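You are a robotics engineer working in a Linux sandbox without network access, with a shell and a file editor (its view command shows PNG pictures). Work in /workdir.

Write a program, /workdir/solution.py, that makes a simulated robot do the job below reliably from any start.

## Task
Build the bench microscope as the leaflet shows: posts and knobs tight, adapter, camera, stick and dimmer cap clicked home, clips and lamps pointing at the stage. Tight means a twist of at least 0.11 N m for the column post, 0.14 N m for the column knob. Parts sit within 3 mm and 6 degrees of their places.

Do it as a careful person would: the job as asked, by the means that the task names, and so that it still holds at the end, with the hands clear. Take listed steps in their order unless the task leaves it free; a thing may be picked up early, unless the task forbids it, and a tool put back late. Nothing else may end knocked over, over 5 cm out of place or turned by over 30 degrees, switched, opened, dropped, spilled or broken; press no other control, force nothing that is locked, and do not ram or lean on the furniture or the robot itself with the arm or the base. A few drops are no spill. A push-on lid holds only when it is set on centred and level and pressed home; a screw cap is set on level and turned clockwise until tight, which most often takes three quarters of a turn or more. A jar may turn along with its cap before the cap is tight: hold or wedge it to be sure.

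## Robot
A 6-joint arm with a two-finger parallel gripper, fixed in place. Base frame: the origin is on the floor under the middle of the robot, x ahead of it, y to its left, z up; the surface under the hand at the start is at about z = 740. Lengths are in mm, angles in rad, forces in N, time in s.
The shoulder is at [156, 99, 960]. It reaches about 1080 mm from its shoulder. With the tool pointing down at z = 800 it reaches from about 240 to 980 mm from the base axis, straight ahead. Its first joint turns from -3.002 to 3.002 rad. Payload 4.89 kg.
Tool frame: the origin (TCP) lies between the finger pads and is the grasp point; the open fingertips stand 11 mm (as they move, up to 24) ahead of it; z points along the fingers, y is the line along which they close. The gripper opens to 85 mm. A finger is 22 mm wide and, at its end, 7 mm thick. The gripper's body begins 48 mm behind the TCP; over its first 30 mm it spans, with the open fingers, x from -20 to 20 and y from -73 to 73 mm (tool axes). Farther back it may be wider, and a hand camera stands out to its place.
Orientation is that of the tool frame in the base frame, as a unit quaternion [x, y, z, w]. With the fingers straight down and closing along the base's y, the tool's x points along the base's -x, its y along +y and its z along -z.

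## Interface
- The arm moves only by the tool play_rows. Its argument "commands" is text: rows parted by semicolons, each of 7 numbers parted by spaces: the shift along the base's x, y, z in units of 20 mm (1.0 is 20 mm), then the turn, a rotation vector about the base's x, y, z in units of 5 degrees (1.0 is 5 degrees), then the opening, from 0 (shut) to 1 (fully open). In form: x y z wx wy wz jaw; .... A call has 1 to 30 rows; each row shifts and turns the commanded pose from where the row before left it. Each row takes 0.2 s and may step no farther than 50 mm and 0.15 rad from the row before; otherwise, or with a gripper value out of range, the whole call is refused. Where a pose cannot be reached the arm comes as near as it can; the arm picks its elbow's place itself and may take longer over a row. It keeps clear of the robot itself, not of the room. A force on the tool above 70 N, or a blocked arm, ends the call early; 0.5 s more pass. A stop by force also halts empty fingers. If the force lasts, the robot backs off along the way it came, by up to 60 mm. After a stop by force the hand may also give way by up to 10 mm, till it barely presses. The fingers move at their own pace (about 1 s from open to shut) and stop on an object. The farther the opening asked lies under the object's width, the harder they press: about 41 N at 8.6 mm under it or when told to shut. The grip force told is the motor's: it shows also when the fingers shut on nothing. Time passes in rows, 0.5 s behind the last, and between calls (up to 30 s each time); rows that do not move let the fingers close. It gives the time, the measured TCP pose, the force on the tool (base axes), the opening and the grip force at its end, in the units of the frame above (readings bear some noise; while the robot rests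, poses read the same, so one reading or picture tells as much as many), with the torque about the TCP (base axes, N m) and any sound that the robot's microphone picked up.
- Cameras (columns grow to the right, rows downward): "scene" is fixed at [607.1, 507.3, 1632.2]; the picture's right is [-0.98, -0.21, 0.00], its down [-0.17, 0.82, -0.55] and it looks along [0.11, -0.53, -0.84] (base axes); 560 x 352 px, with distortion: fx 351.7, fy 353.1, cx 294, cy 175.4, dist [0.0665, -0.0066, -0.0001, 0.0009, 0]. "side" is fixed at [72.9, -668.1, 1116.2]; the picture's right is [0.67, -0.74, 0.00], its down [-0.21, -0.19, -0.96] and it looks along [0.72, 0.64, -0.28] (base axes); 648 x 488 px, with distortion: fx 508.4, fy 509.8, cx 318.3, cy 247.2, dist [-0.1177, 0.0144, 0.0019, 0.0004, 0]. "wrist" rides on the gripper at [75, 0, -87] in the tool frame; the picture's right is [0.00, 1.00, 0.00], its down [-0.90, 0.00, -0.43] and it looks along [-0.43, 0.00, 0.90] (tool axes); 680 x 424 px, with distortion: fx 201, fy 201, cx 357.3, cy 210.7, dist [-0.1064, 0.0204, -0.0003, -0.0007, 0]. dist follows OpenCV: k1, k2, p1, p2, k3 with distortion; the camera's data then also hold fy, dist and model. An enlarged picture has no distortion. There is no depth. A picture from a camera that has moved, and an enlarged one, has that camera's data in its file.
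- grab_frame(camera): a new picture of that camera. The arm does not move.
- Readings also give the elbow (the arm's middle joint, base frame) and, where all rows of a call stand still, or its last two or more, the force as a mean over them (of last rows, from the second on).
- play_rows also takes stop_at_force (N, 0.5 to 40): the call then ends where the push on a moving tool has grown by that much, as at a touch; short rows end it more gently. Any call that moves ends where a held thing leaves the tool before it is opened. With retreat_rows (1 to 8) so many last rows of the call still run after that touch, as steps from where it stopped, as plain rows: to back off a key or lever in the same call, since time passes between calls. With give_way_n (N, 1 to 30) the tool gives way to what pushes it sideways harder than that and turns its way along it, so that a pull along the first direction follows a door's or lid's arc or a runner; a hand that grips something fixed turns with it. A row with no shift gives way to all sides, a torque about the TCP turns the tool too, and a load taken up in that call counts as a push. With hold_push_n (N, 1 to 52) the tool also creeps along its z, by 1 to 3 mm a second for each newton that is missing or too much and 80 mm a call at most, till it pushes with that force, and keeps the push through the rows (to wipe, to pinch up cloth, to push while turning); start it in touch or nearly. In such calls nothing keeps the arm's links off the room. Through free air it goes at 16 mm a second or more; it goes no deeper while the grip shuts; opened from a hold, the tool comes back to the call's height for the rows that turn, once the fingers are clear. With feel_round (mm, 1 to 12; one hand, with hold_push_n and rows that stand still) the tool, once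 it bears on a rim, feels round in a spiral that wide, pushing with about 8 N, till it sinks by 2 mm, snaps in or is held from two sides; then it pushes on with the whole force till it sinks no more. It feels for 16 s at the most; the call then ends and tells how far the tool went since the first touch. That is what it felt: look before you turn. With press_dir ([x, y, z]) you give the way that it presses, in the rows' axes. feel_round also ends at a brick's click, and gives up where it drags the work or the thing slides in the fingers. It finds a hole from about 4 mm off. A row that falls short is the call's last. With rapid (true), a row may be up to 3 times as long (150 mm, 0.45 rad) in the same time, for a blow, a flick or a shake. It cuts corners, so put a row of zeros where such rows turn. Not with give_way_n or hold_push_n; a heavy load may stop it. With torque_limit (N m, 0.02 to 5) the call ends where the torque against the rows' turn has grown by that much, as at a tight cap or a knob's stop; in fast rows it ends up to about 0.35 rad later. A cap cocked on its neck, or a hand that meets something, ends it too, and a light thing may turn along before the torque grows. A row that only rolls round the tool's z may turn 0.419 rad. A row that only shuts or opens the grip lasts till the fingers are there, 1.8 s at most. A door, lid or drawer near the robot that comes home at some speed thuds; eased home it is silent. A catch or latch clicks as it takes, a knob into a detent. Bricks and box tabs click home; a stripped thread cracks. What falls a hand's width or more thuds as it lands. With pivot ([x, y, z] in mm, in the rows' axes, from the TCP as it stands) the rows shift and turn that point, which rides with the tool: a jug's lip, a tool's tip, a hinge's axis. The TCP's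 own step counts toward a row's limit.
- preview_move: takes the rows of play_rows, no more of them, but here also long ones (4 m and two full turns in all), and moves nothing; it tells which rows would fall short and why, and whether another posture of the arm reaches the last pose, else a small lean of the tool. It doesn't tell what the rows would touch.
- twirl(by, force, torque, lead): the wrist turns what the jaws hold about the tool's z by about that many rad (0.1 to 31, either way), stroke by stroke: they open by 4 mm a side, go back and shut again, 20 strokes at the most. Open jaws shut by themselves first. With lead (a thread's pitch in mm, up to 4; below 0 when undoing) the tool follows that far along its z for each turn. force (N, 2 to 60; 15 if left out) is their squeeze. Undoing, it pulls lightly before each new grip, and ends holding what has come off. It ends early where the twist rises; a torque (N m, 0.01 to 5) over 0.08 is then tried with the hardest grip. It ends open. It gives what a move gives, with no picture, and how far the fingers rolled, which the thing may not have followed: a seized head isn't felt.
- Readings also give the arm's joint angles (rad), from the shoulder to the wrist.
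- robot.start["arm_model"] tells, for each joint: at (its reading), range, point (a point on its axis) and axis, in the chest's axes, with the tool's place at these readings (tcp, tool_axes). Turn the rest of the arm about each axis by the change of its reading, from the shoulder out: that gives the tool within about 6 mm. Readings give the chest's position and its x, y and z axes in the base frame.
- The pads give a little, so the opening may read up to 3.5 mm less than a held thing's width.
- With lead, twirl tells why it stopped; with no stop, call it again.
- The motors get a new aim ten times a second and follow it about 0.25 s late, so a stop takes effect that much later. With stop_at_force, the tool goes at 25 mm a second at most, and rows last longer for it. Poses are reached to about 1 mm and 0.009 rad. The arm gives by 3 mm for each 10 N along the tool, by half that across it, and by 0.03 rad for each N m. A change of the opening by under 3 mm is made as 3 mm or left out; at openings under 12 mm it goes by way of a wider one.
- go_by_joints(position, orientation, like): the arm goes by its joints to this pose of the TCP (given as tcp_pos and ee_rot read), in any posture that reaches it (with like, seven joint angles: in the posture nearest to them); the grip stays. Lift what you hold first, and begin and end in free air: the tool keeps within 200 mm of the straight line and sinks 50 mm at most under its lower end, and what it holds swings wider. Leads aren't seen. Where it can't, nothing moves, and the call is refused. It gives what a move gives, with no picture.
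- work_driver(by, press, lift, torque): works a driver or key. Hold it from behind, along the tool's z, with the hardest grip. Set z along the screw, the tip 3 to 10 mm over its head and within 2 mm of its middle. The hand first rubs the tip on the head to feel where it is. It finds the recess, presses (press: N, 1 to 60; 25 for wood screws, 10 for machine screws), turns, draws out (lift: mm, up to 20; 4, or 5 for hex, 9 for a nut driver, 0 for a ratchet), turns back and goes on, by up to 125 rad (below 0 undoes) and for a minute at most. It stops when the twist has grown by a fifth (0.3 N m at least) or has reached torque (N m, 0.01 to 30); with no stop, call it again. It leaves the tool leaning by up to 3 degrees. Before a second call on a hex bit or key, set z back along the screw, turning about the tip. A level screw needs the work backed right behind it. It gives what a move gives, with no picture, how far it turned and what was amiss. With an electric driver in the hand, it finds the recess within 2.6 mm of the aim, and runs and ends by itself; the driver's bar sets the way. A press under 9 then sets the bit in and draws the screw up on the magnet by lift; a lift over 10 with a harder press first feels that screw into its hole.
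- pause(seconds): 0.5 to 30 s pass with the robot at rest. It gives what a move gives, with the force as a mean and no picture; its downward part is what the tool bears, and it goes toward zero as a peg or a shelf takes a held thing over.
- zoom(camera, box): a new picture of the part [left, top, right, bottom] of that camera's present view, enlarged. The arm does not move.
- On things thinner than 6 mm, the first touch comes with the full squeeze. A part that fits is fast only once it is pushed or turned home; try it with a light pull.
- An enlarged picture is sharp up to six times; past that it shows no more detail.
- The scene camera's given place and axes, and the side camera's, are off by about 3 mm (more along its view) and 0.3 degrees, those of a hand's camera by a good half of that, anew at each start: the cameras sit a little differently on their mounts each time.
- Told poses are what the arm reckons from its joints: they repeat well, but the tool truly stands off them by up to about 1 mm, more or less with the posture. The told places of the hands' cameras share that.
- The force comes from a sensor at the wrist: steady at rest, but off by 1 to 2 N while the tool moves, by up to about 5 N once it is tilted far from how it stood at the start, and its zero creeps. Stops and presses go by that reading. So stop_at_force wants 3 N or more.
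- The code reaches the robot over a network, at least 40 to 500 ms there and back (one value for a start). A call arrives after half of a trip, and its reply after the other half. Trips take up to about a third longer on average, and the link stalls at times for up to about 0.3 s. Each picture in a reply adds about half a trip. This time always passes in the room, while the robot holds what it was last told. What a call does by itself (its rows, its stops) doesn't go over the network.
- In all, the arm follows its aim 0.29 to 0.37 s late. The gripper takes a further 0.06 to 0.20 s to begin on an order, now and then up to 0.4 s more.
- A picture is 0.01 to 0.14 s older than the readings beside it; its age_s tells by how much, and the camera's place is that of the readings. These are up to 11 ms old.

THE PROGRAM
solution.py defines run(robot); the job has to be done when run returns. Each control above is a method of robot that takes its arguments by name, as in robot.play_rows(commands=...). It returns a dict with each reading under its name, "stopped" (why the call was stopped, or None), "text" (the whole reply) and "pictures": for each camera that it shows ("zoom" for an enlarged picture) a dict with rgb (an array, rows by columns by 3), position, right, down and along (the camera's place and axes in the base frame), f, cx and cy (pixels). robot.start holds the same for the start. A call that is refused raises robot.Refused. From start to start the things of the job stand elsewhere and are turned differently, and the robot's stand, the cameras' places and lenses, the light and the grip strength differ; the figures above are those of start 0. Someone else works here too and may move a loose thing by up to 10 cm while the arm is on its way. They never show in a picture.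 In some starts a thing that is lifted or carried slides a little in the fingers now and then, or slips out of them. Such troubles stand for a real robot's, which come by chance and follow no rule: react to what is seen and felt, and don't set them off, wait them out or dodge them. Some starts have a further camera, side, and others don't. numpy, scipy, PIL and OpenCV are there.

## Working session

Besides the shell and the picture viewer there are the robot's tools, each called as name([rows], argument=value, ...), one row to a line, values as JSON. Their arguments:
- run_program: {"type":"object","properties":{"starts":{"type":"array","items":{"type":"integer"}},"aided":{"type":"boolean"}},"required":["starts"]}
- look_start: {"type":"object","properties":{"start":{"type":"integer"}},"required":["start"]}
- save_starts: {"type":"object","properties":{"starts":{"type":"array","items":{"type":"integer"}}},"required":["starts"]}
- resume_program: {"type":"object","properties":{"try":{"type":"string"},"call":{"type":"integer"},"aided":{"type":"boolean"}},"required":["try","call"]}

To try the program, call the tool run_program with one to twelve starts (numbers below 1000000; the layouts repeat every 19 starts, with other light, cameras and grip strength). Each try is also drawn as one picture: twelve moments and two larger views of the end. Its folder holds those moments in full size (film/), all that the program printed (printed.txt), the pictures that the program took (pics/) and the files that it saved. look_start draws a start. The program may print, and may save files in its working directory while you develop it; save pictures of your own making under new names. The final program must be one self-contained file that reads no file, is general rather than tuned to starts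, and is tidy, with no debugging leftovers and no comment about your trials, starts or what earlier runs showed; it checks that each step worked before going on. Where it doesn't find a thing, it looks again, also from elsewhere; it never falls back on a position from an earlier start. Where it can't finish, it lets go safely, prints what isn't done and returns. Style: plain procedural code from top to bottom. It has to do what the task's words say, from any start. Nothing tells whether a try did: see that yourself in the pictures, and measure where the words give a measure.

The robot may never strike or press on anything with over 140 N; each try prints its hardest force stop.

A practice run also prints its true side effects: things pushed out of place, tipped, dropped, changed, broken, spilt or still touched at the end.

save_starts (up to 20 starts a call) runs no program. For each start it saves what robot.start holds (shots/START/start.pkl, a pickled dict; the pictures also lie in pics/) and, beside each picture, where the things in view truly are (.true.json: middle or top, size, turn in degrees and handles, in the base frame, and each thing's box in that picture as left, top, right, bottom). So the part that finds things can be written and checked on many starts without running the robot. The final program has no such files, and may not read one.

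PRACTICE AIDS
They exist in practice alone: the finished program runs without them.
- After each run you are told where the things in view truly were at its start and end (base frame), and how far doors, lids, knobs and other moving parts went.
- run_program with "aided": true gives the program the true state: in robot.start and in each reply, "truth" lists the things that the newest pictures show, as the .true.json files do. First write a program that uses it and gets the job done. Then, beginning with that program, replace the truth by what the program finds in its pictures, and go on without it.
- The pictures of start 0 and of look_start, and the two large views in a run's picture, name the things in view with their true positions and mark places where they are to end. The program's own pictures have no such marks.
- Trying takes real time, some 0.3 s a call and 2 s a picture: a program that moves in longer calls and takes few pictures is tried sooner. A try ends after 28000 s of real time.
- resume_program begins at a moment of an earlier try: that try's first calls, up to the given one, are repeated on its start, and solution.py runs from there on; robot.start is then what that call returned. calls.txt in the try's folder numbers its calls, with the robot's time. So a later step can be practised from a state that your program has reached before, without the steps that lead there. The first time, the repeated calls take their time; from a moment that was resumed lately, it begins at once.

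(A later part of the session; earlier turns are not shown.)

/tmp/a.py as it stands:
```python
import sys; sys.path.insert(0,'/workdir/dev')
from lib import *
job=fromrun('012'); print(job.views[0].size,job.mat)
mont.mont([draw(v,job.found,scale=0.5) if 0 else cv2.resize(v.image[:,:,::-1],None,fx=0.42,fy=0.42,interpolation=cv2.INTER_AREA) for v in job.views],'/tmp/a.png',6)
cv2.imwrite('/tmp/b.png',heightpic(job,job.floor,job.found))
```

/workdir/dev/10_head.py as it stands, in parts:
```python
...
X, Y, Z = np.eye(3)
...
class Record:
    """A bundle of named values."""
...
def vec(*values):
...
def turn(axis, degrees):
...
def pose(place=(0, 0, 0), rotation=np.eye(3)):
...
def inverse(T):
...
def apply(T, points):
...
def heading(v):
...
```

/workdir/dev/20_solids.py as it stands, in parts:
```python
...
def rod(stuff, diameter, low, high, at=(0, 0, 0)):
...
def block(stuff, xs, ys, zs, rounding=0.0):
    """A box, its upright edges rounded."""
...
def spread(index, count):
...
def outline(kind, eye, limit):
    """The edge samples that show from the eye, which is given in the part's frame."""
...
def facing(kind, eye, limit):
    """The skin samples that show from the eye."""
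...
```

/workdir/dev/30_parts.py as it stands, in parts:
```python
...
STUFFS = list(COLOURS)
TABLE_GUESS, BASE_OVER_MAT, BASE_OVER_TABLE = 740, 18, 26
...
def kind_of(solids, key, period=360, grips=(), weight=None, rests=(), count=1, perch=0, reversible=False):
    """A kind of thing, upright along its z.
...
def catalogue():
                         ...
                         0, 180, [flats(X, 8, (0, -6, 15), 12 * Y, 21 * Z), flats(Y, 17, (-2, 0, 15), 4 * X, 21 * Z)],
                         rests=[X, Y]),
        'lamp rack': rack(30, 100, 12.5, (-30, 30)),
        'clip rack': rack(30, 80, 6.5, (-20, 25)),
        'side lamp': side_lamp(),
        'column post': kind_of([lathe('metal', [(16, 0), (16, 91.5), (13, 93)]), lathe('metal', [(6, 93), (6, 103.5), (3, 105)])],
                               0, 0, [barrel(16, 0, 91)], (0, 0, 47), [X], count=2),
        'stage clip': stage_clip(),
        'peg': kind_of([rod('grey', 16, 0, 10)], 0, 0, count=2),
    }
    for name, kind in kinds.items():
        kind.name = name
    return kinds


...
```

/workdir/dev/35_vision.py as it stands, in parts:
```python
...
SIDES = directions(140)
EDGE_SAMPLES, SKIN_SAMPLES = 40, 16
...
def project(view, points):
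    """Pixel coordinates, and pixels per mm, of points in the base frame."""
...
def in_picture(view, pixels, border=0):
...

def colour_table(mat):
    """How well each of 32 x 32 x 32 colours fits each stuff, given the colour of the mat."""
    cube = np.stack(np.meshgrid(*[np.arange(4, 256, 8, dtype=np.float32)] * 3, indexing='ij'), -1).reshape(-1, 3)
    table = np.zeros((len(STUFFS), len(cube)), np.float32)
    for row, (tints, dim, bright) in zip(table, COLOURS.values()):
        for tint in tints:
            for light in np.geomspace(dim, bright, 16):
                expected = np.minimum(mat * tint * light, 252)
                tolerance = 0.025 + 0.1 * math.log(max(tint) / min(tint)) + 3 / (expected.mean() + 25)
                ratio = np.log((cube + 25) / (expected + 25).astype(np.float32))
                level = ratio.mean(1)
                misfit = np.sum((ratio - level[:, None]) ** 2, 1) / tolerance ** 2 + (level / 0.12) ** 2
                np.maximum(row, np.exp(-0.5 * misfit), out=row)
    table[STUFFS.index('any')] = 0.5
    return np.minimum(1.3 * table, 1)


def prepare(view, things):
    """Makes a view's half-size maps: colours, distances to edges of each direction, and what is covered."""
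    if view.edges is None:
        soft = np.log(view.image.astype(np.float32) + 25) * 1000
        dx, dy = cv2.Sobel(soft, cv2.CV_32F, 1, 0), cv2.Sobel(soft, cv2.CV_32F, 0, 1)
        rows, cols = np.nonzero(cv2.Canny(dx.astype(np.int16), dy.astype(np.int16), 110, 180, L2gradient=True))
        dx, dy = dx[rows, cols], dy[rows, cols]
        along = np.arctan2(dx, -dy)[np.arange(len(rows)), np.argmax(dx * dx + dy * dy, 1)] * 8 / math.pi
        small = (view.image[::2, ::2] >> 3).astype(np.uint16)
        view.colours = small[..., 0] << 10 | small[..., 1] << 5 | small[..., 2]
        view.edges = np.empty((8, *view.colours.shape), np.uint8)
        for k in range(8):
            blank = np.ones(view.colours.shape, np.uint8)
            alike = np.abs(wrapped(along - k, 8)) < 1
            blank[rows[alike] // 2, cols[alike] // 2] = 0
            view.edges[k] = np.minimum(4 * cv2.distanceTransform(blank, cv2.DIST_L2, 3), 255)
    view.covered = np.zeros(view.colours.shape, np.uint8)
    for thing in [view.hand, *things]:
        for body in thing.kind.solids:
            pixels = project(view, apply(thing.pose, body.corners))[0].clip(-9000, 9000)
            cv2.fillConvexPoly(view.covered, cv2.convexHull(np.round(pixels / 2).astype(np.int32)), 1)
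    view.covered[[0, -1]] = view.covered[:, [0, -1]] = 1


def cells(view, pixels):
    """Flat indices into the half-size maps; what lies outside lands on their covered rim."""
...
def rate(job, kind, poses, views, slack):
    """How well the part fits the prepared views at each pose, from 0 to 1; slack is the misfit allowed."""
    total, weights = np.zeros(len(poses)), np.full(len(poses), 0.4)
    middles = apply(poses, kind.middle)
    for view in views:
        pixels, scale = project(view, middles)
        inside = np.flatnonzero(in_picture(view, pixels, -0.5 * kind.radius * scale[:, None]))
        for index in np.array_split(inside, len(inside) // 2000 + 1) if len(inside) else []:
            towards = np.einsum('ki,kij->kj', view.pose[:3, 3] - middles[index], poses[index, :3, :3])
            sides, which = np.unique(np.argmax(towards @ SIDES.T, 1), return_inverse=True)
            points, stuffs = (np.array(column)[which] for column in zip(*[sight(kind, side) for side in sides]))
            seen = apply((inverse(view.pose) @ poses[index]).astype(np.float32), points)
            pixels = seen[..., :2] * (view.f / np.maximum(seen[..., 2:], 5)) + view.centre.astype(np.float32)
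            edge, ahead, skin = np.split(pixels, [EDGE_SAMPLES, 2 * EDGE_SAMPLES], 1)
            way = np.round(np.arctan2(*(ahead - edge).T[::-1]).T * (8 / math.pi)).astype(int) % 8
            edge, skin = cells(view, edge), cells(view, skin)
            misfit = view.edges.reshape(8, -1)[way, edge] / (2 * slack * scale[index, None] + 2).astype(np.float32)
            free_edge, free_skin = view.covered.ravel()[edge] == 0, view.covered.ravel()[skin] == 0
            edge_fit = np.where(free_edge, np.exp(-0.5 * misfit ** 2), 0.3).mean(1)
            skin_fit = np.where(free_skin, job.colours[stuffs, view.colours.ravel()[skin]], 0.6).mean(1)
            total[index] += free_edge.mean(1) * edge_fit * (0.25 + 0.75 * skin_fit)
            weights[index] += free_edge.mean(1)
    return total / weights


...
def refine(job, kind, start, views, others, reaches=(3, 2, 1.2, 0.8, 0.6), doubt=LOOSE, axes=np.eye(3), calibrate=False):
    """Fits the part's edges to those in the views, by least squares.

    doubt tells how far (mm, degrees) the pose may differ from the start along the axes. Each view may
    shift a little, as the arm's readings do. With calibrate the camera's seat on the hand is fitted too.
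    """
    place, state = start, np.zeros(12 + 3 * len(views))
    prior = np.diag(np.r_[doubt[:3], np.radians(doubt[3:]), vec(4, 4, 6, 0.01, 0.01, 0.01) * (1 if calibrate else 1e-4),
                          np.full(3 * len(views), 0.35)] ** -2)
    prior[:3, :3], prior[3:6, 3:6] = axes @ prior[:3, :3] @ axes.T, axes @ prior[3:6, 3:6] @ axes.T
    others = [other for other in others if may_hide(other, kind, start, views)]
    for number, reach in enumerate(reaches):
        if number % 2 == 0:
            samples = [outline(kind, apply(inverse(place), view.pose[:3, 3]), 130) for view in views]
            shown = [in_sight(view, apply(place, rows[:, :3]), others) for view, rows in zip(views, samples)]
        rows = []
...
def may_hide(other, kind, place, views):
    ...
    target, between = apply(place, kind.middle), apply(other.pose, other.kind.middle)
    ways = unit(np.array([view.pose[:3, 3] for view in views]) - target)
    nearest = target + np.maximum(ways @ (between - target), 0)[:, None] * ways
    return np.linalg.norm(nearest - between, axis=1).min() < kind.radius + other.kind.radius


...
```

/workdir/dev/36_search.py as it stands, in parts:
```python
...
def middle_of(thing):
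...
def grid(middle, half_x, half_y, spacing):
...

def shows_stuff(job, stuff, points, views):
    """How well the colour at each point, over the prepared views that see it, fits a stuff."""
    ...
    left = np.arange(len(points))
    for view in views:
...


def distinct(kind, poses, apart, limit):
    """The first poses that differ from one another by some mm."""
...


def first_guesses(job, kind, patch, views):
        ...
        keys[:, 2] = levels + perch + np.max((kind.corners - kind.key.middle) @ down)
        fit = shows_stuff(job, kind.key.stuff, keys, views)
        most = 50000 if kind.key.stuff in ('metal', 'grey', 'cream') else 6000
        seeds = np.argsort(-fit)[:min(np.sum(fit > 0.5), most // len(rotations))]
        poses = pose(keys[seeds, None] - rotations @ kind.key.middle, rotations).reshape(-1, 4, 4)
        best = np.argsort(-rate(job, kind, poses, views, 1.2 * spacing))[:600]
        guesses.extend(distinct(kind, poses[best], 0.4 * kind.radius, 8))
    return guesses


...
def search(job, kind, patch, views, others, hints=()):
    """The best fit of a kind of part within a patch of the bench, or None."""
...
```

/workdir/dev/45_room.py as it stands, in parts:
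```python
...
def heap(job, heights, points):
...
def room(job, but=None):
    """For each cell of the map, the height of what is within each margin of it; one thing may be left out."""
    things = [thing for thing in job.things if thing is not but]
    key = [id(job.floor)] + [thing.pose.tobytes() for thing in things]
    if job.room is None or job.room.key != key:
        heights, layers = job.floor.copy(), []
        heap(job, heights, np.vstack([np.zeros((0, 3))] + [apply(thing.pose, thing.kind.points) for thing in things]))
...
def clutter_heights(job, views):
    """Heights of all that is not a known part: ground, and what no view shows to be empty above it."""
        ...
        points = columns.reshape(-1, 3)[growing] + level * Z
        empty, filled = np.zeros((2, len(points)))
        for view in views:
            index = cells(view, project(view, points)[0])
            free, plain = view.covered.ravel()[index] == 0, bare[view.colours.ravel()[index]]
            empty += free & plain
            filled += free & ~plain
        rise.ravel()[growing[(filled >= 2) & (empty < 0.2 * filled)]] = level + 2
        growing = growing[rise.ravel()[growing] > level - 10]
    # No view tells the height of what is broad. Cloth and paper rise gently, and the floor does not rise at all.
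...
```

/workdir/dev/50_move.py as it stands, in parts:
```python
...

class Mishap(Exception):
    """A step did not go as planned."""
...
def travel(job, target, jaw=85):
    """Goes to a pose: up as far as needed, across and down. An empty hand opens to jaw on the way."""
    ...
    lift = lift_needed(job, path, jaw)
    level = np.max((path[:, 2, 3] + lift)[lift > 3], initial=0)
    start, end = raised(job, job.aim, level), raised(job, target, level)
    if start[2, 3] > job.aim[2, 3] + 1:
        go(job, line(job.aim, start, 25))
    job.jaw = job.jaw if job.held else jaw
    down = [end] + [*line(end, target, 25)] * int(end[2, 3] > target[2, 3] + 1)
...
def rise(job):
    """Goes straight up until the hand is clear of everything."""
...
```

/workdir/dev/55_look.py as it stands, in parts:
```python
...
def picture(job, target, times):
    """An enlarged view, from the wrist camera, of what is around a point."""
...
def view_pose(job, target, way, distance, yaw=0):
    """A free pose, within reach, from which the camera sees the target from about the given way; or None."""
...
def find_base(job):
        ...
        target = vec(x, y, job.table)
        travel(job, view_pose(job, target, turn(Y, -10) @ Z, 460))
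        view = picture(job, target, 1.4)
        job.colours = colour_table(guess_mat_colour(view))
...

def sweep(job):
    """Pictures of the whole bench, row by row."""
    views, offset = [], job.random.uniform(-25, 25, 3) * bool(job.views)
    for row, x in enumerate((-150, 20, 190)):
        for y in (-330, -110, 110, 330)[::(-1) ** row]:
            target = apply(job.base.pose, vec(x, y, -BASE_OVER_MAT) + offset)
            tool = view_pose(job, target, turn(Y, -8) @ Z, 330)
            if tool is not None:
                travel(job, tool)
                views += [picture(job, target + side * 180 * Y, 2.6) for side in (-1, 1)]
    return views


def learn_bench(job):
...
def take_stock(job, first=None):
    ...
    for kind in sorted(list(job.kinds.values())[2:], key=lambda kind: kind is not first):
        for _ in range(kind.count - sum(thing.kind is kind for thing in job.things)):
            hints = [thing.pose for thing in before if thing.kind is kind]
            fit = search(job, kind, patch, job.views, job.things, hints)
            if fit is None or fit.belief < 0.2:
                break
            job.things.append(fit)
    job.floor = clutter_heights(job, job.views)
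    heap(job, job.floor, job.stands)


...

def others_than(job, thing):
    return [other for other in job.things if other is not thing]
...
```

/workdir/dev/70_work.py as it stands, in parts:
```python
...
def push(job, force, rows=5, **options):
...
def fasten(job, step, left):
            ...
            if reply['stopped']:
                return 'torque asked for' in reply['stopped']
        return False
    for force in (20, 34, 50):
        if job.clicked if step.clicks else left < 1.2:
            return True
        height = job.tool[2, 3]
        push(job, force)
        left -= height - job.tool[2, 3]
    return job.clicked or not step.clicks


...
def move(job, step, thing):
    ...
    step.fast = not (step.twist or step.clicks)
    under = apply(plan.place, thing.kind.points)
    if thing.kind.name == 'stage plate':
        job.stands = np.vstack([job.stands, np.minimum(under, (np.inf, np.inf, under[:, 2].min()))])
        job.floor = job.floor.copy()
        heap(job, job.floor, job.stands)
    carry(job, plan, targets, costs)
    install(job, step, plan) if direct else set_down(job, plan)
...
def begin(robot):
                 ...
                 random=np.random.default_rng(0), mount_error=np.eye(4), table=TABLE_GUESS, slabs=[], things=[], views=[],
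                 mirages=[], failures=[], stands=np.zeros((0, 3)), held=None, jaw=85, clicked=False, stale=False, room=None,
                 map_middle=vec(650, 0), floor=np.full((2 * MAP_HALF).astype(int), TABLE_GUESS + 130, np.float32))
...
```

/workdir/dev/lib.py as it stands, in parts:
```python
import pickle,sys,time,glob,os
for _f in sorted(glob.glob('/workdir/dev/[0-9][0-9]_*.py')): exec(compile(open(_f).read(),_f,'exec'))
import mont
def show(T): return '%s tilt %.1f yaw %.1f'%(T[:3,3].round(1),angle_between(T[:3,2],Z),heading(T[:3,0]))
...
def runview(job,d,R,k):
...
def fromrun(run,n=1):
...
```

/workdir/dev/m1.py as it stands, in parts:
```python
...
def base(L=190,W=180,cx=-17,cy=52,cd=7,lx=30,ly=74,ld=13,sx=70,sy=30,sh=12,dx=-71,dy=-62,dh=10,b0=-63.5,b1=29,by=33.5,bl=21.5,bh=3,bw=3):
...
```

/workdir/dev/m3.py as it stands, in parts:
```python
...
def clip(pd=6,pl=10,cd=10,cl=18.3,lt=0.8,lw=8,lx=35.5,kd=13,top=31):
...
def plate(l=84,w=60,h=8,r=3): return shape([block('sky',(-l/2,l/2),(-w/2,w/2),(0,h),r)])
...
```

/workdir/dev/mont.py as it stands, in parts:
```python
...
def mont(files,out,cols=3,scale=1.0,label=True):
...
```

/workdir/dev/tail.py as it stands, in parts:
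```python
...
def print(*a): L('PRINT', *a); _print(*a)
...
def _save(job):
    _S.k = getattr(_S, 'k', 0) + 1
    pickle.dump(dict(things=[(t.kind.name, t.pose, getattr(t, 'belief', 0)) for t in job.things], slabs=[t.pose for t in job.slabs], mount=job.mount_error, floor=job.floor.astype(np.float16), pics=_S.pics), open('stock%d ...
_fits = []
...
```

View /tmp/a.png

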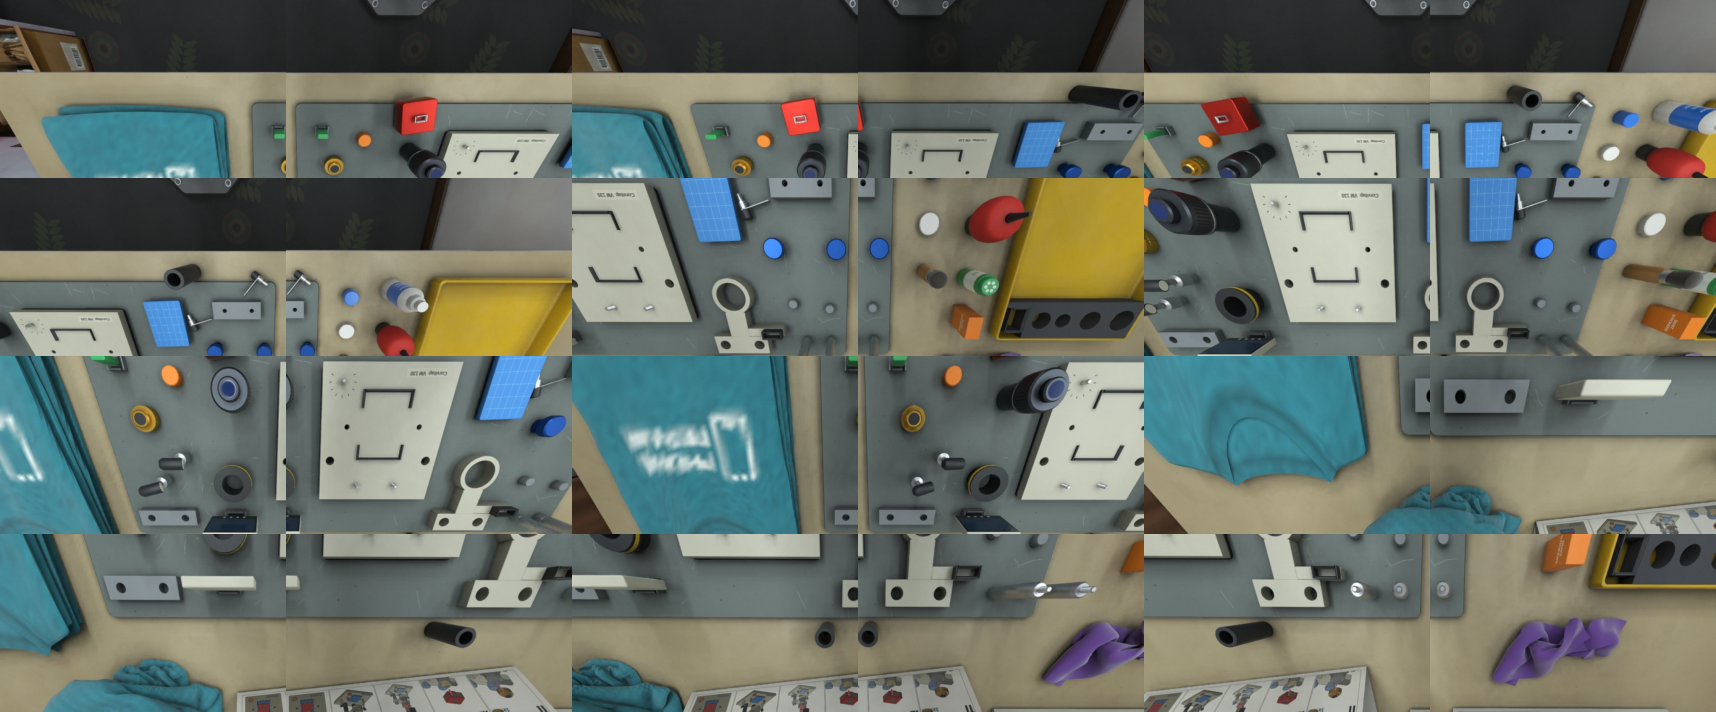

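View /tmp/b.png

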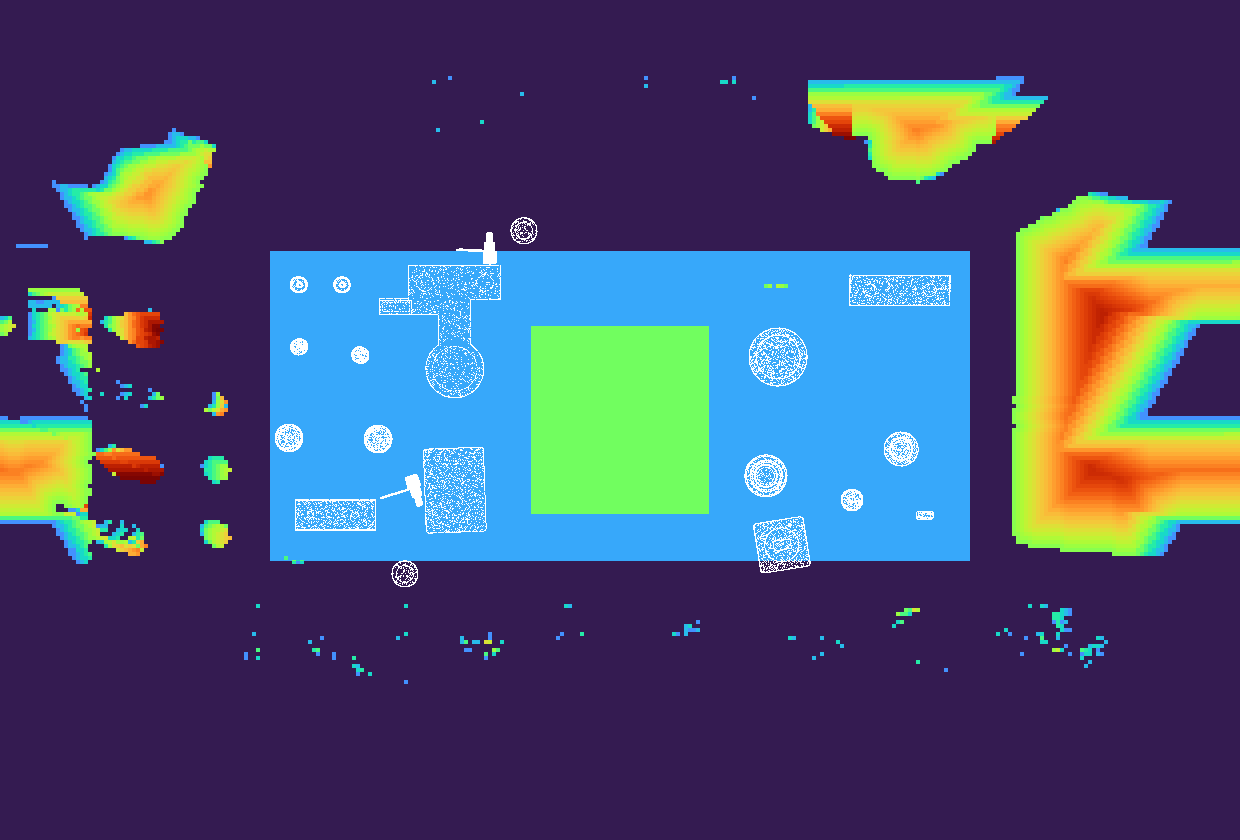

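```bash
cd /workdir/dev; export OMP_NUM_THREADS=1 OPENBLAS_NUM_THREADS=1
cat > /tmp/b.py <<'E'
import sys; sys.path.insert(0,'/workdir/dev')
from lib import *
job=fromrun('012'); vs=[runview(job,job.d,job.R,k) for k in job.zooms[29:50]]
mont.mont([cv2.resize(v.image[:,:,::-1],None,fx=0.38,fy=0.38,interpolation=cv2.INTER_AREA) for v in vs],'/tmp/a.png',6)
E
python /tmp/b.py
```

```text
(no output)
```

View /tmp/a.png

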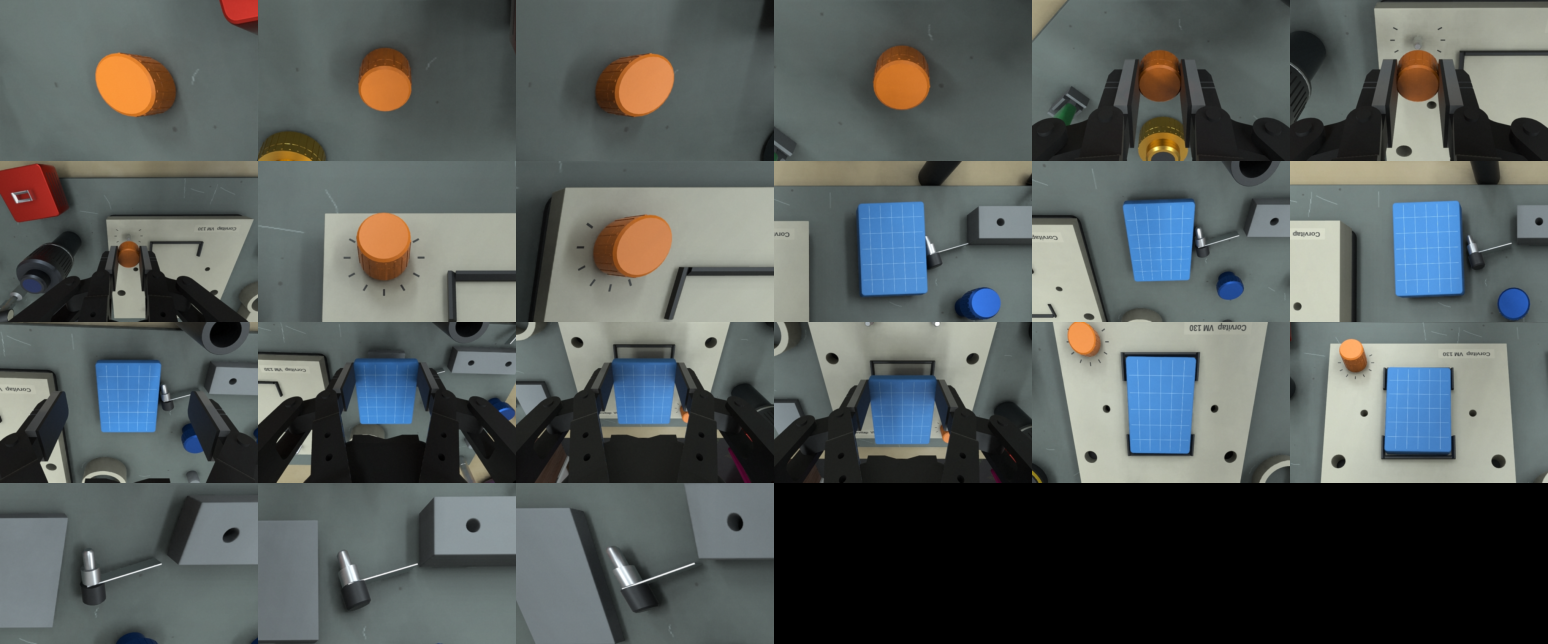

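```bash
cd /workdir/dev; export OMP_NUM_THREADS=1 OPENBLAS_NUM_THREADS=1
python - <<'E'
s=open('35_vision.py').read()
s=s.replace("""    place, state = start, np.zeros(12 + 3 * len(views))
""","""    views = [view for view in views if frames(view, apply(start, kind.middle), 0.7 * kind.radius)]
    place, state = start, np.zeros(12 + 3 * len(views))
""")
s=s.replace("""def colour_table(mat):""","""def frames(view, points, radius):
    \"\"\"Whether balls of a radius round the points reach into the picture.\"\"\"
    pixels, scale = project(view, points)
    return in_picture(view, pixels, -radius * scale[..., None])


def colour_table(mat):""")
s=s.replace("""        pixels, scale = project(view, middles)
        inside = np.flatnonzero(in_picture(view, pixels, -0.5 * kind.radius * scale[:, None]))
""","""        inside, scale = np.flatnonzero(frames(view, middles, 0.5 * kind.radius)), project(view, middles)[1]
""")
s=s.replace("""np.array([view.pose[:3, 3] for view in views]) - target)""","""np.reshape([view.pose[:3, 3] for view in views], (-1, 3)) - target)""")
s=s.replace("""    return np.linalg.norm(nearest - between, axis=1).min() < kind.radius + other.kind.radius""","""    return np.any(np.linalg.norm(nearest - between, axis=1) < kind.radius + other.kind.radius)""")
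s=s.replace("""    view.covered = np.zeros(view.colours.shape, np.uint8)
""","""        view.nearest = view.edges.min(0)
    view.covered = np.zeros(view.colours.shape, np.uint8)
""")
open('35_vision.py','w').write(s)
s=open('36_search.py').read()
a=s.index('def shows_stuff'); b=s.index('def distinct')
s=s[:a]+'''def promise(job, key, points, views):
    """How well the prepared views agree that a solid is at each point: its colour there, and an edge nearby."""
    total, count = np.zeros(len(points)), np.full(len(points), 0.5)
    left, reach = np.arange(len(points)), np.median(np.ptp(key.corners, axis=0)) / 2 + 2
    for view in views:
        pixels, scale = project(view, points[left])
        index = cells(view, pixels)
        free = view.covered.ravel()[index] == 0
        edged = view.nearest.ravel()[index] < 2 * reach * scale
        total[left] += free * edged * job.colours[STUFFS.index(key.stuff), view.colours.ravel()[index]]
        count[left] += free
        left = left[count[left] - 2 * total[left] < 2.5]
    return total / count


'''+s[b:]
s=s.replace("""        fit = shows_stuff(job, kind.key.stuff, keys, views)
        most = 50000 if kind.key.stuff in ('metal', 'grey', 'cream') else 6000
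        seeds = np.argsort(-fit)[:min(np.sum(fit > 0.5), most // len(rotations))]
""","""        fit = promise(job, kind.key, keys, views)
        seeds = np.argsort(-fit)[:min(np.sum(fit > 0.45), 20000 // len(rotations))]
        DBG and print(np.sum(fit>0.45),end=' ')
""")
open('36_search.py','w').write(s)
E
sed -i 's/^import mont/import mont; DBG=0/' lib.py
sed -i 's/^s0=lib.search/lib.DBG=1; s0=lib.search/' /tmp/a.py
python /tmp/a.py | sed 's#/workdir/dev/##; s#/usr/local/lib/python3.13/site-packages/##' | grep -v '^$' | cut -c1-1900 | head -16
```

```text
3174 lens arm 1.4 0.71; 911 940 stage plate 1.0 0.73; 285 293 293 287 284 camera 1.1 0.57; 1305 1703 1854 monitor 1.8 0.65; 11491 11810 11396 11406 11348 ring light 2.8 0.71; 5348 6227 6232 zoom lens 1.2 0.57; 7208 7677 spacer tube 0.9 0.80; 7083 7575 spacer tube 0.8 0.49; 282 257 280 adapter 0.9 0.67; 134 134 133 dimmer cap 0.8 0.77; 241 271 252 264 column knob 1.1 0.76; 134 163 151 157 column knob 0.8 0.69; 42 14 22 stick 0.5 0.62; 7656 lamp rack 1.3 0.81; 10977 clip rack 1.1 0.76; 7262 8140 8140 side lamp 2.0 0.62; 7200 8090 8090 side lamp 2.0 0.61; 10340 9065 column post 1.7 0.59; 10322 9050 column post 1.6 0.51; 10318 9965 11153 11153 10403 11155 11267 11161 11127 11127 10863 10863 stage clip 7.8 0.50; 10267 9922 11109 11109 10353 11118 11223 11125 11089 11089 10842 10842 stage clip 7.4 0.48; 17109 peg 0.9 0.40; 17073 peg 0.9 0.57; 
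Wed Dec 30 02:31:29 2026    /tmp/p
         7369031 function calls (7368876 primitive calls) in 42.472 seconds
   Ordered by: cumulative time
   List reduced from 270 to 22 due to restriction <22>
   ncalls  tottime  percall  cumtime  percall filename:lineno(function)
        1    0.000    0.000   42.472   42.472 {built-in method builtins.exec}
        1    0.000    0.000   42.472   42.472 <string>:1(<module>)
        1    0.000    0.000   42.472   42.472 55_look.py:127(take_stock)
       23    0.001    0.000   41.948    1.824 /tmp/a.py:6(s)
       23    0.007    0.000   41.947    1.824 36_search.py:77(search)
       23    0.042    0.002   31.402    1.365 36_search.py:53(first_guesses)
      262   16.496    0.063   29.945    0.114 35_vision.py:96(rate)
   144144    6.953    0.000    7.136    0.000 10_head.py:52(apply)
      137    0.243    0.002    5.933    0.043 35_vision.py:164(refine)
    55474    2.364    0.000    4.551    0.000 35_vision.py:20(project)
```

```bash
cd /workdir/dev; export OMP_NUM_THREADS=1 OPENBLAS_NUM_THREADS=1
cat > /tmp/b.py <<'E'
import sys; sys.path.insert(0,'/workdir/dev')
from lib import *
job=fromrun('012'); B=job.base.pose[:3,3]
def ortho(v,c,z,half=60,s=4):
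    P=grid(vec(*c,z),half,half,1/s); uv=project(v,P)[0].reshape(2*half*s+1,-1,2).astype(np.float32)
    im=cv2.remap(v.image[:,:,::-1].copy(),uv,None,cv2.INTER_LINEAR); im=(255*(im/255.)**0.7).astype(np.uint8)
    im[::10*s,::2]=(0,255,255); im[::2,::10*s]=(0,255,255); return im
w=cv2.imread(job.d+'/film/'+sorted(os.listdir(job.d+'/film'))[-1]); print(sorted(os.listdir(job.d+'/film')))
vs=[runview(job,job.d,job.R,k) for k in job.zooms[47:53]]
ims=[ortho(v,B[:2]+(-70,165),B[2]-10) for v in vs[:3]]
st=[t for t in job.found if t.kind.name=='stick'][0]; print(show(st.pose),B)
ims+=[ortho(v,st.pose[:2,3],B[2]-8,30,8) for v in job.views if frames(v,middle_of(st),-15)][:3]
mont.mont(ims,'/tmp/a.png',3)
E
python /tmp/b.py
```

```text
['00_0s.png', '01_26s.png', '02_39s.png', '03_60s.png', '04_110s.png', '05_133s.png', '06_152s.png', '07_182s.png', '08_224s.png', '09_264s.png', '10_294s.png', '11_342s.png']
[ 524.7 -376.9  748.7] tilt 0.3 yaw 0.5 [619.9395023  -72.19853094 766.41112432]
```

View /tmp/a.png

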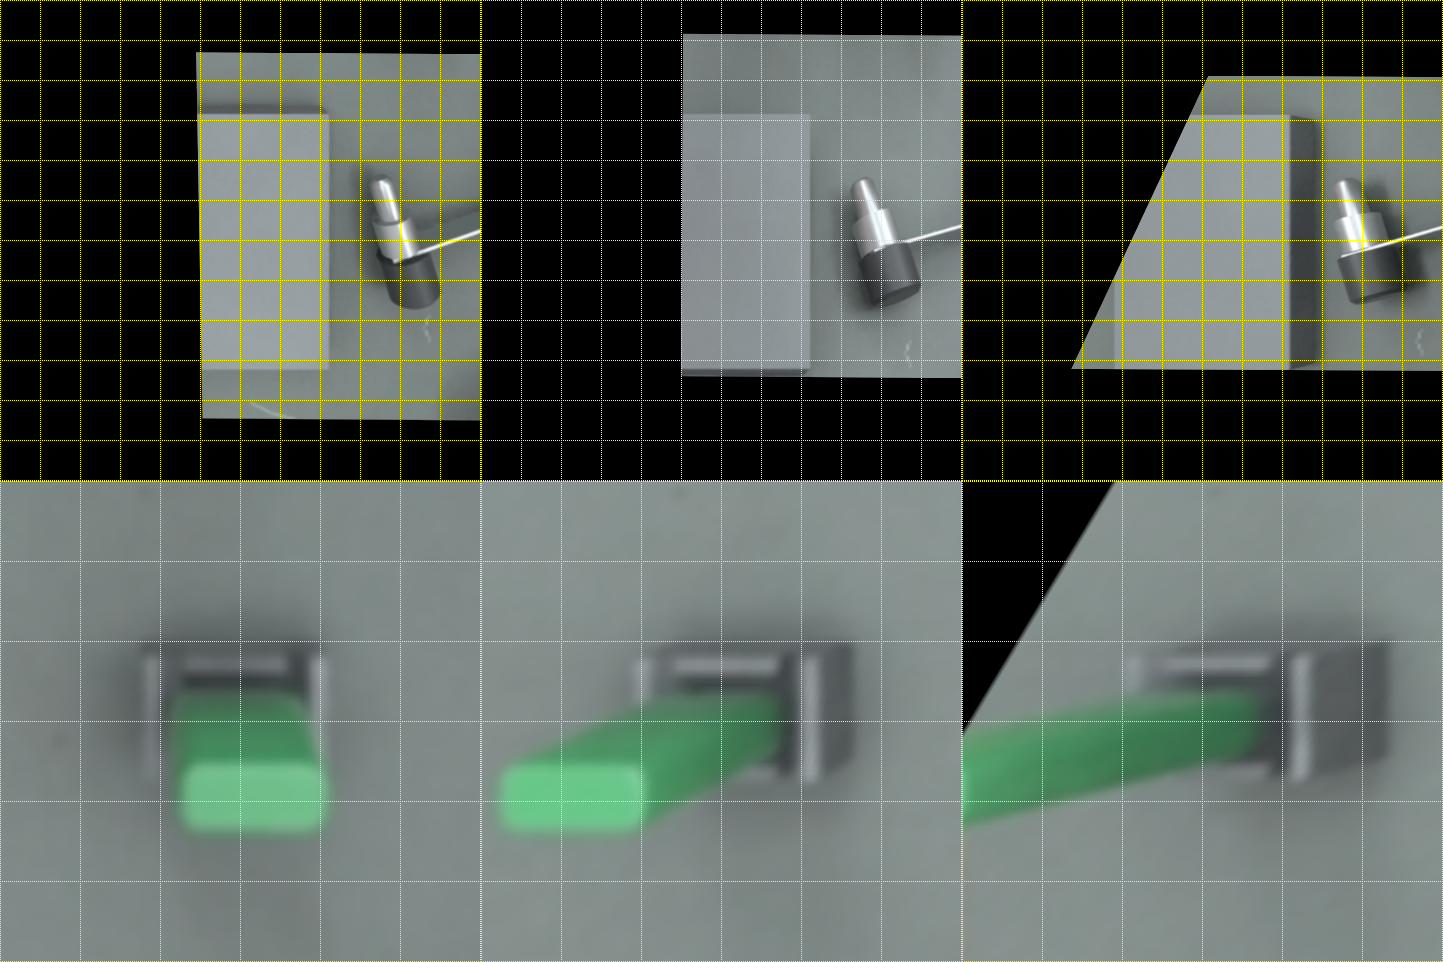

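```bash
cd /workdir/dev; export OMP_NUM_THREADS=1 OPENBLAS_NUM_THREADS=1
cat > ed.py <<'E'
def ed(f,*pairs):
    f='/workdir/dev/'+f; s=open(f).read()
    for a,b in zip(pairs[::2],pairs[1::2]):
        assert s.count(a)==1,(s.count(a),a); s=s.replace(a,b)
    open(f,'w').write(s)
def fn(f,name,new):
    import re
    f='/workdir/dev/'+f; s=open(f).read(); m=re.search(r'^def %s\(.*?(?=^\S|\Z)'%name,s.replace('\n\n\n','\n \n\n'),re.S|re.M); assert m,name
    a=s.index('def %s('%name) if s.startswith('def %s('%name) else s.index('\ndef %s('%name)+1
    m=re.search(r'\n(?=[^\s)])',s[a:]); b=a+m.start()+1 if m else len(s)
    tail='\n\n' if s[:b].endswith('\n\n\n') else ''
    open(f,'w').write(s[:a]+(new.strip('\n')+'\n'+tail if new else '')+s[b:])
E
python - <<'E'
from ed import *
ed('30_parts.py',"""        'peg': kind_of([rod('grey', 16, 0, 10)], 0, 0, count=2),
""","""        'peg': kind_of([rod('grey', 16, 0, 10)], 0, 0, count=2),
        'stand': kind_of([block('grey', (-32, 32), (-22, 22), (0, 8))], 0, 180),
""")
fn('35_vision.py','sight','''
def sight(kind, side, stride):
    """Edge points, points a step along those edges and skin points, as seen from one side; and the skin's stuffs."""
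    if (side, stride) not in kind.sights:
        eye = kind.middle + 250 * SIDES[side]
        edges = spread(outline(kind, eye, EDGE_SAMPLES), EDGE_SAMPLES // stride)
        skin = spread(facing(kind, eye, SKIN_SAMPLES), SKIN_SAMPLES // stride)
        points = np.vstack([edges[:, :3], edges[:, :3] + edges[:, 3:6], skin[:, :3]])
        kind.sights[side, stride] = np.vstack([points.T, np.ones(len(points))]).astype(np.float32), skin[:, 6].astype(int)
    return kind.sights[side, stride]
''')
fn('35_vision.py','cells','''
def cells(view, cols, rows):
    """Flat indices of pixels in the half-size maps; what lies outside lands on their covered rim."""
    height, width = view.colours.shape
    return (rows / 2).clip(0, height - 1).astype(np.int32) * width + (cols / 2).clip(0, width - 1).astype(np.int32)
''')
fn('35_vision.py','rate','''
def rate(job, kind, poses, views, slack, stride=1):
    """How well the part fits the prepared views at each pose, from 0 to 1; slack is the misfit allowed."""
    total, weights, count = np.zeros(len(poses)), np.full(len(poses), 0.4), EDGE_SAMPLES // stride
    middles = apply(poses, kind.middle)
    for view in views:
        inside = np.flatnonzero(frames(view, middles, 0.5 * kind.radius))
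        lens = np.array([[view.f, 0, view.centre[0]], [0, view.f, view.centre[1]], [0, 0, 1]]) @ inverse(view.pose)[:3]
        for index in np.array_split(inside, len(inside) // 2000 + 1) if len(inside) else []:
            towards = np.einsum('ki,kij->kj', view.pose[:3, 3] - middles[index], poses[index, :3, :3])
            sides, which = np.unique(np.argmax(towards @ SIDES.T, 1), return_inverse=True)
            points, stuffs = (np.array(column)[which] for column in zip(*[sight(kind, side, stride) for side in sides]))
            cols, rows, depth = np.swapaxes((lens @ poses[index]).astype(np.float32) @ points, 0, 1)
            cols, rows = cols / np.maximum(depth, 5), rows / np.maximum(depth, 5)
            way = np.arctan2(rows[:, count:2 * count] - rows[:, :count], cols[:, count:2 * count] - cols[:, :count])
            edge, skin = cells(view, cols[:, :count], rows[:, :count]), cells(view, cols[:, 2 * count:], rows[:, 2 * count:])
            distance = view.edges.take(((way * (8 / math.pi) + 8.5).astype(np.int32) & 7) * view.colours.size + edge)
            misfit = distance / (2 * float(slack * view.f) / np.maximum(depth[:, :1], 5) + 2)
            free_edge, free_skin = view.covered.take(edge) == 0, view.covered.take(skin) == 0
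            edge_fit = np.where(free_edge, np.exp(-0.5 * misfit ** 2), 0.3).mean(1)
            skin_fit = np.where(free_skin, job.colours[stuffs, view.colours.take(skin)], 0.6).mean(1)
            total[index] += free_edge.mean(1) * edge_fit * (0.25 + 0.75 * skin_fit)
            weights[index] += free_edge.mean(1)
    return total / weights
''')
ed('36_search.py',"cells(view, pixels)","cells(view, *pixels.T)","""        DBG and print(np.sum(fit>0.45),end=' ')
""","",
"""        best = np.argsort(-rate(job, kind, poses, views, 1.2 * spacing))[:600]
        guesses.extend(distinct(kind, poses[best], 0.4 * kind.radius, 8))
""","""        for stride, kept in ((4, 2000), (1, 600)):
            poses = poses[np.argsort(-rate(job, kind, poses, views, 1.2 * spacing, stride))[:kept]]
        guesses.extend(distinct(kind, poses, 0.4 * kind.radius, 8))
""")
ed('45_room.py',"""            index = cells(view, project(view, points)[0])
            free, plain = view.covered.ravel()[index] == 0, bare[view.colours.ravel()[index]]
            empty += free & plain
            filled += free & ~plain
        rise.ravel()[growing[(filled >= 2) & (empty < 0.2 * filled)]] = level + 2
""","""            pixels = project(view, points)[0]
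            index = cells(view, *pixels.T)
            free, plain = view.covered.take(index) == 0, bare[view.colours.take(index)]
            empty += free & plain
            filled += free & ~plain
            framed += in_picture(view, pixels)
        rise.ravel()[growing[((filled >= 2) | (framed < 2)) & (empty <= 0.2 * filled)]] = level + 2
""","empty, filled = np.zeros((2, len(points)))","empty, filled, framed = np.zeros((3, len(points)))",
"""    key = [id(job.floor)] + [thing.pose.tobytes() for thing in things]
    if job.room is None or job.room.key != key:
""","""    key = [thing.pose.tobytes() for thing in things]
    if job.room is None or job.room.key != key or job.room.floor is not job.floor:
""")
fn('55_look.py','sweep','''
def sweep(job):
    """Pictures of the whole bench, row by row."""
    views, offset = [], job.random.uniform(-30, 30, 3) * bool(job.views)
    for row, x in enumerate((-170, -80, 10, 100, 190)):
        for y in np.arange(-380 + 45 * (row % 2), 440, 180)[::(-1) ** row]:
            target = apply(job.base.pose, vec(x, y, -BASE_OVER_MAT) + offset)
            tool = view_pose(job, target, turn(Y, -8) @ Z, 315)
            if tool is not None:
                travel(job, tool)
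                views.append(picture(job, target, 2.2))
    return views
''')
ed('55_look.py',"""    job.floor = clutter_heights(job, job.views)
    heap(job, job.floor, job.stands)
""","""    for plate in things_of(job, 'stage plate'):
        if not things_of(job, 'stand') and abs(middle_of(plate)[2] - job.slabs[0].pose[2, 3] - 12) < 3:
            under = pose(middle_of(plate) - 12 * Z, turn(Z, heading(plate.pose[:3, 0])))
            job.things.append(Record(kind=job.kinds['stand'], pose=under, belief=0))
    job.floor = clutter_heights(job, job.views)
""","""        for _ in range(kind.count - sum(thing.kind is kind for thing in job.things)):
""","""        for _ in range(kind.count - len(things_of(job, kind.name))):
""","fit.belief < 0.2:","fit.belief < (0.2 if kind.grips else 0.35):",
"""def others_than(job, thing):""","""def things_of(job, name):
    return [thing for thing in job.things if thing.kind.name == name]


def others_than(job, thing):""",
"""        travel(job, view_pose(job, target, turn(Y, -10) @ Z, 460))
""","""        tool = view_pose(job, target, turn(Y, -10) @ Z, 460)
        if tool is None:
            continue
        travel(job, tool)
""")
ed('70_work.py',"""    under = apply(plan.place, thing.kind.points)
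    if thing.kind.name == 'stage plate':
        job.stands = np.vstack([job.stands, np.minimum(under, (np.inf, np.inf, under[:, 2].min()))])
        job.floor = job.floor.copy()
        heap(job, job.floor, job.stands)
""",""," stands=np.zeros((0, 3)),","",
"""    for force in (20, 34, 50):
        if job.clicked if step.clicks else left < 1.2:
            return True
        height = job.tool[2, 3]
        push(job, force)
        left -= height - job.tool[2, 3]
    return job.clicked or not step.clicks
""","""    for force in (24, 36, 50):
        if job.clicked if step.clicks else left < 1.2:
            break
        height = job.tool[2, 3]
        push(job, force)
        left -= height - job.tool[2, 3]
    if job.force[2] > 6:
        push(job, 1, 8)
    return job.clicked or not step.clicks
""","'torque asked for' in reply['stopped']","'torque asked for' in reply['text']")
ed('50_move.py',"""    level = np.max((path[:, 2, 3] + lift)[lift > 3], initial=0)
""","""    level = np.max((path[:, 2, 3] + lift)[lift > 3], initial=0)
    if np.linalg.norm(target[:2, 3] - job.aim[:2, 3]) > 40:
        load = apply(path @ job.held.grip, job.held.kind.corners) if job.held else apply(path, 25 * Z[None])
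        level = max(level, job.table + TALLEST + np.max(path[:, None, 2, 3] - load[..., 2]))
""","""class Mishap(Exception):""","""TALLEST = 122


class Mishap(Exception):""")
ed('tail.py',"pics=_S.pics)","pics=_S.pics, views=len(job.views))")
E
sed -i 's/lib.DBG=1; //' /tmp/a.py; python /tmp/a.py | sed 's#/workdir/dev/##; s#/usr/local/lib/python3.13/site-packages/##' | grep -v '^$' | cut -c1-900 | head -16; grep -h -i "twist at the wrist" /workdir/runs/0{09,10}*/printed.txt | head -3 | cut -c1-400
```

```text
lens arm 0.8 0.71; stage plate 0.6 0.73; camera 0.7 0.57; monitor 1.1 0.65; ring light 1.5 0.70; zoom lens 0.8 0.57; spacer tube 0.5 0.81; spacer tube 0.4 0.49; adapter 0.8 0.69; dimmer cap 0.7 0.78; column knob 0.8 0.77; column knob 0.6 0.70; stick 0.4 0.62; lamp rack 0.7 0.81; clip rack 0.6 0.76; side lamp 1.0 0.62; side lamp 0.8 0.62; column post 0.9 0.58; column post 0.8 0.52; stage clip 3.2 0.49; stage clip 3.1 0.39; peg 0.6 0.55; peg 0.6 0.53; stand 0.9 0.51; 
Wed Dec 30 02:33:33 2026    /tmp/p
         8365904 function calls (8365746 primitive calls) in 24.654 seconds
   Ordered by: cumulative time
   List reduced from 265 to 22 due to restriction <22>
   ncalls  tottime  percall  cumtime  percall filename:lineno(function)
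        1    0.000    0.000   24.654   24.654 {built-in method builtins.exec}
        1    0.000    0.000   24.654   24.654 <string>:1(<module>)
        1    0.000    0.000   24.654   24.654 55_look.py:130(take_stock)
       24    0.001    0.000   22.879    0.953 /tmp/a.py:6(s)
       24    0.007    0.000   22.878    0.953 36_search.py:77(search)
       24    0.043    0.002   13.872    0.578 36_search.py:53(first_guesses)
      350    3.689    0.011   11.317    0.032 35_vision.py:96(rate)
      142    0.235    0.002    5.744    0.040 35_vision.py:165(refine)
    54186    2.192    0.000    4.183    0.000 35_vision.py:20(project)
       79    1.861    0.024    3.839    0.049 36_search.py:27(promise)
twirl t 163.7 p [787.7, -103.5, 856.2] F [0.1, 0.2, -0.9] T [-0.03, 0.03, 0.02] w 24.8 0.1 | the twist at the wrist rose to the torque asked for | [('mean force', [0.17, 0.39, -1.01]), ('fingers rolled', 10.42), ('strokes', 6)]
stopped: the twist at the wrist rose to the torque asked for
```

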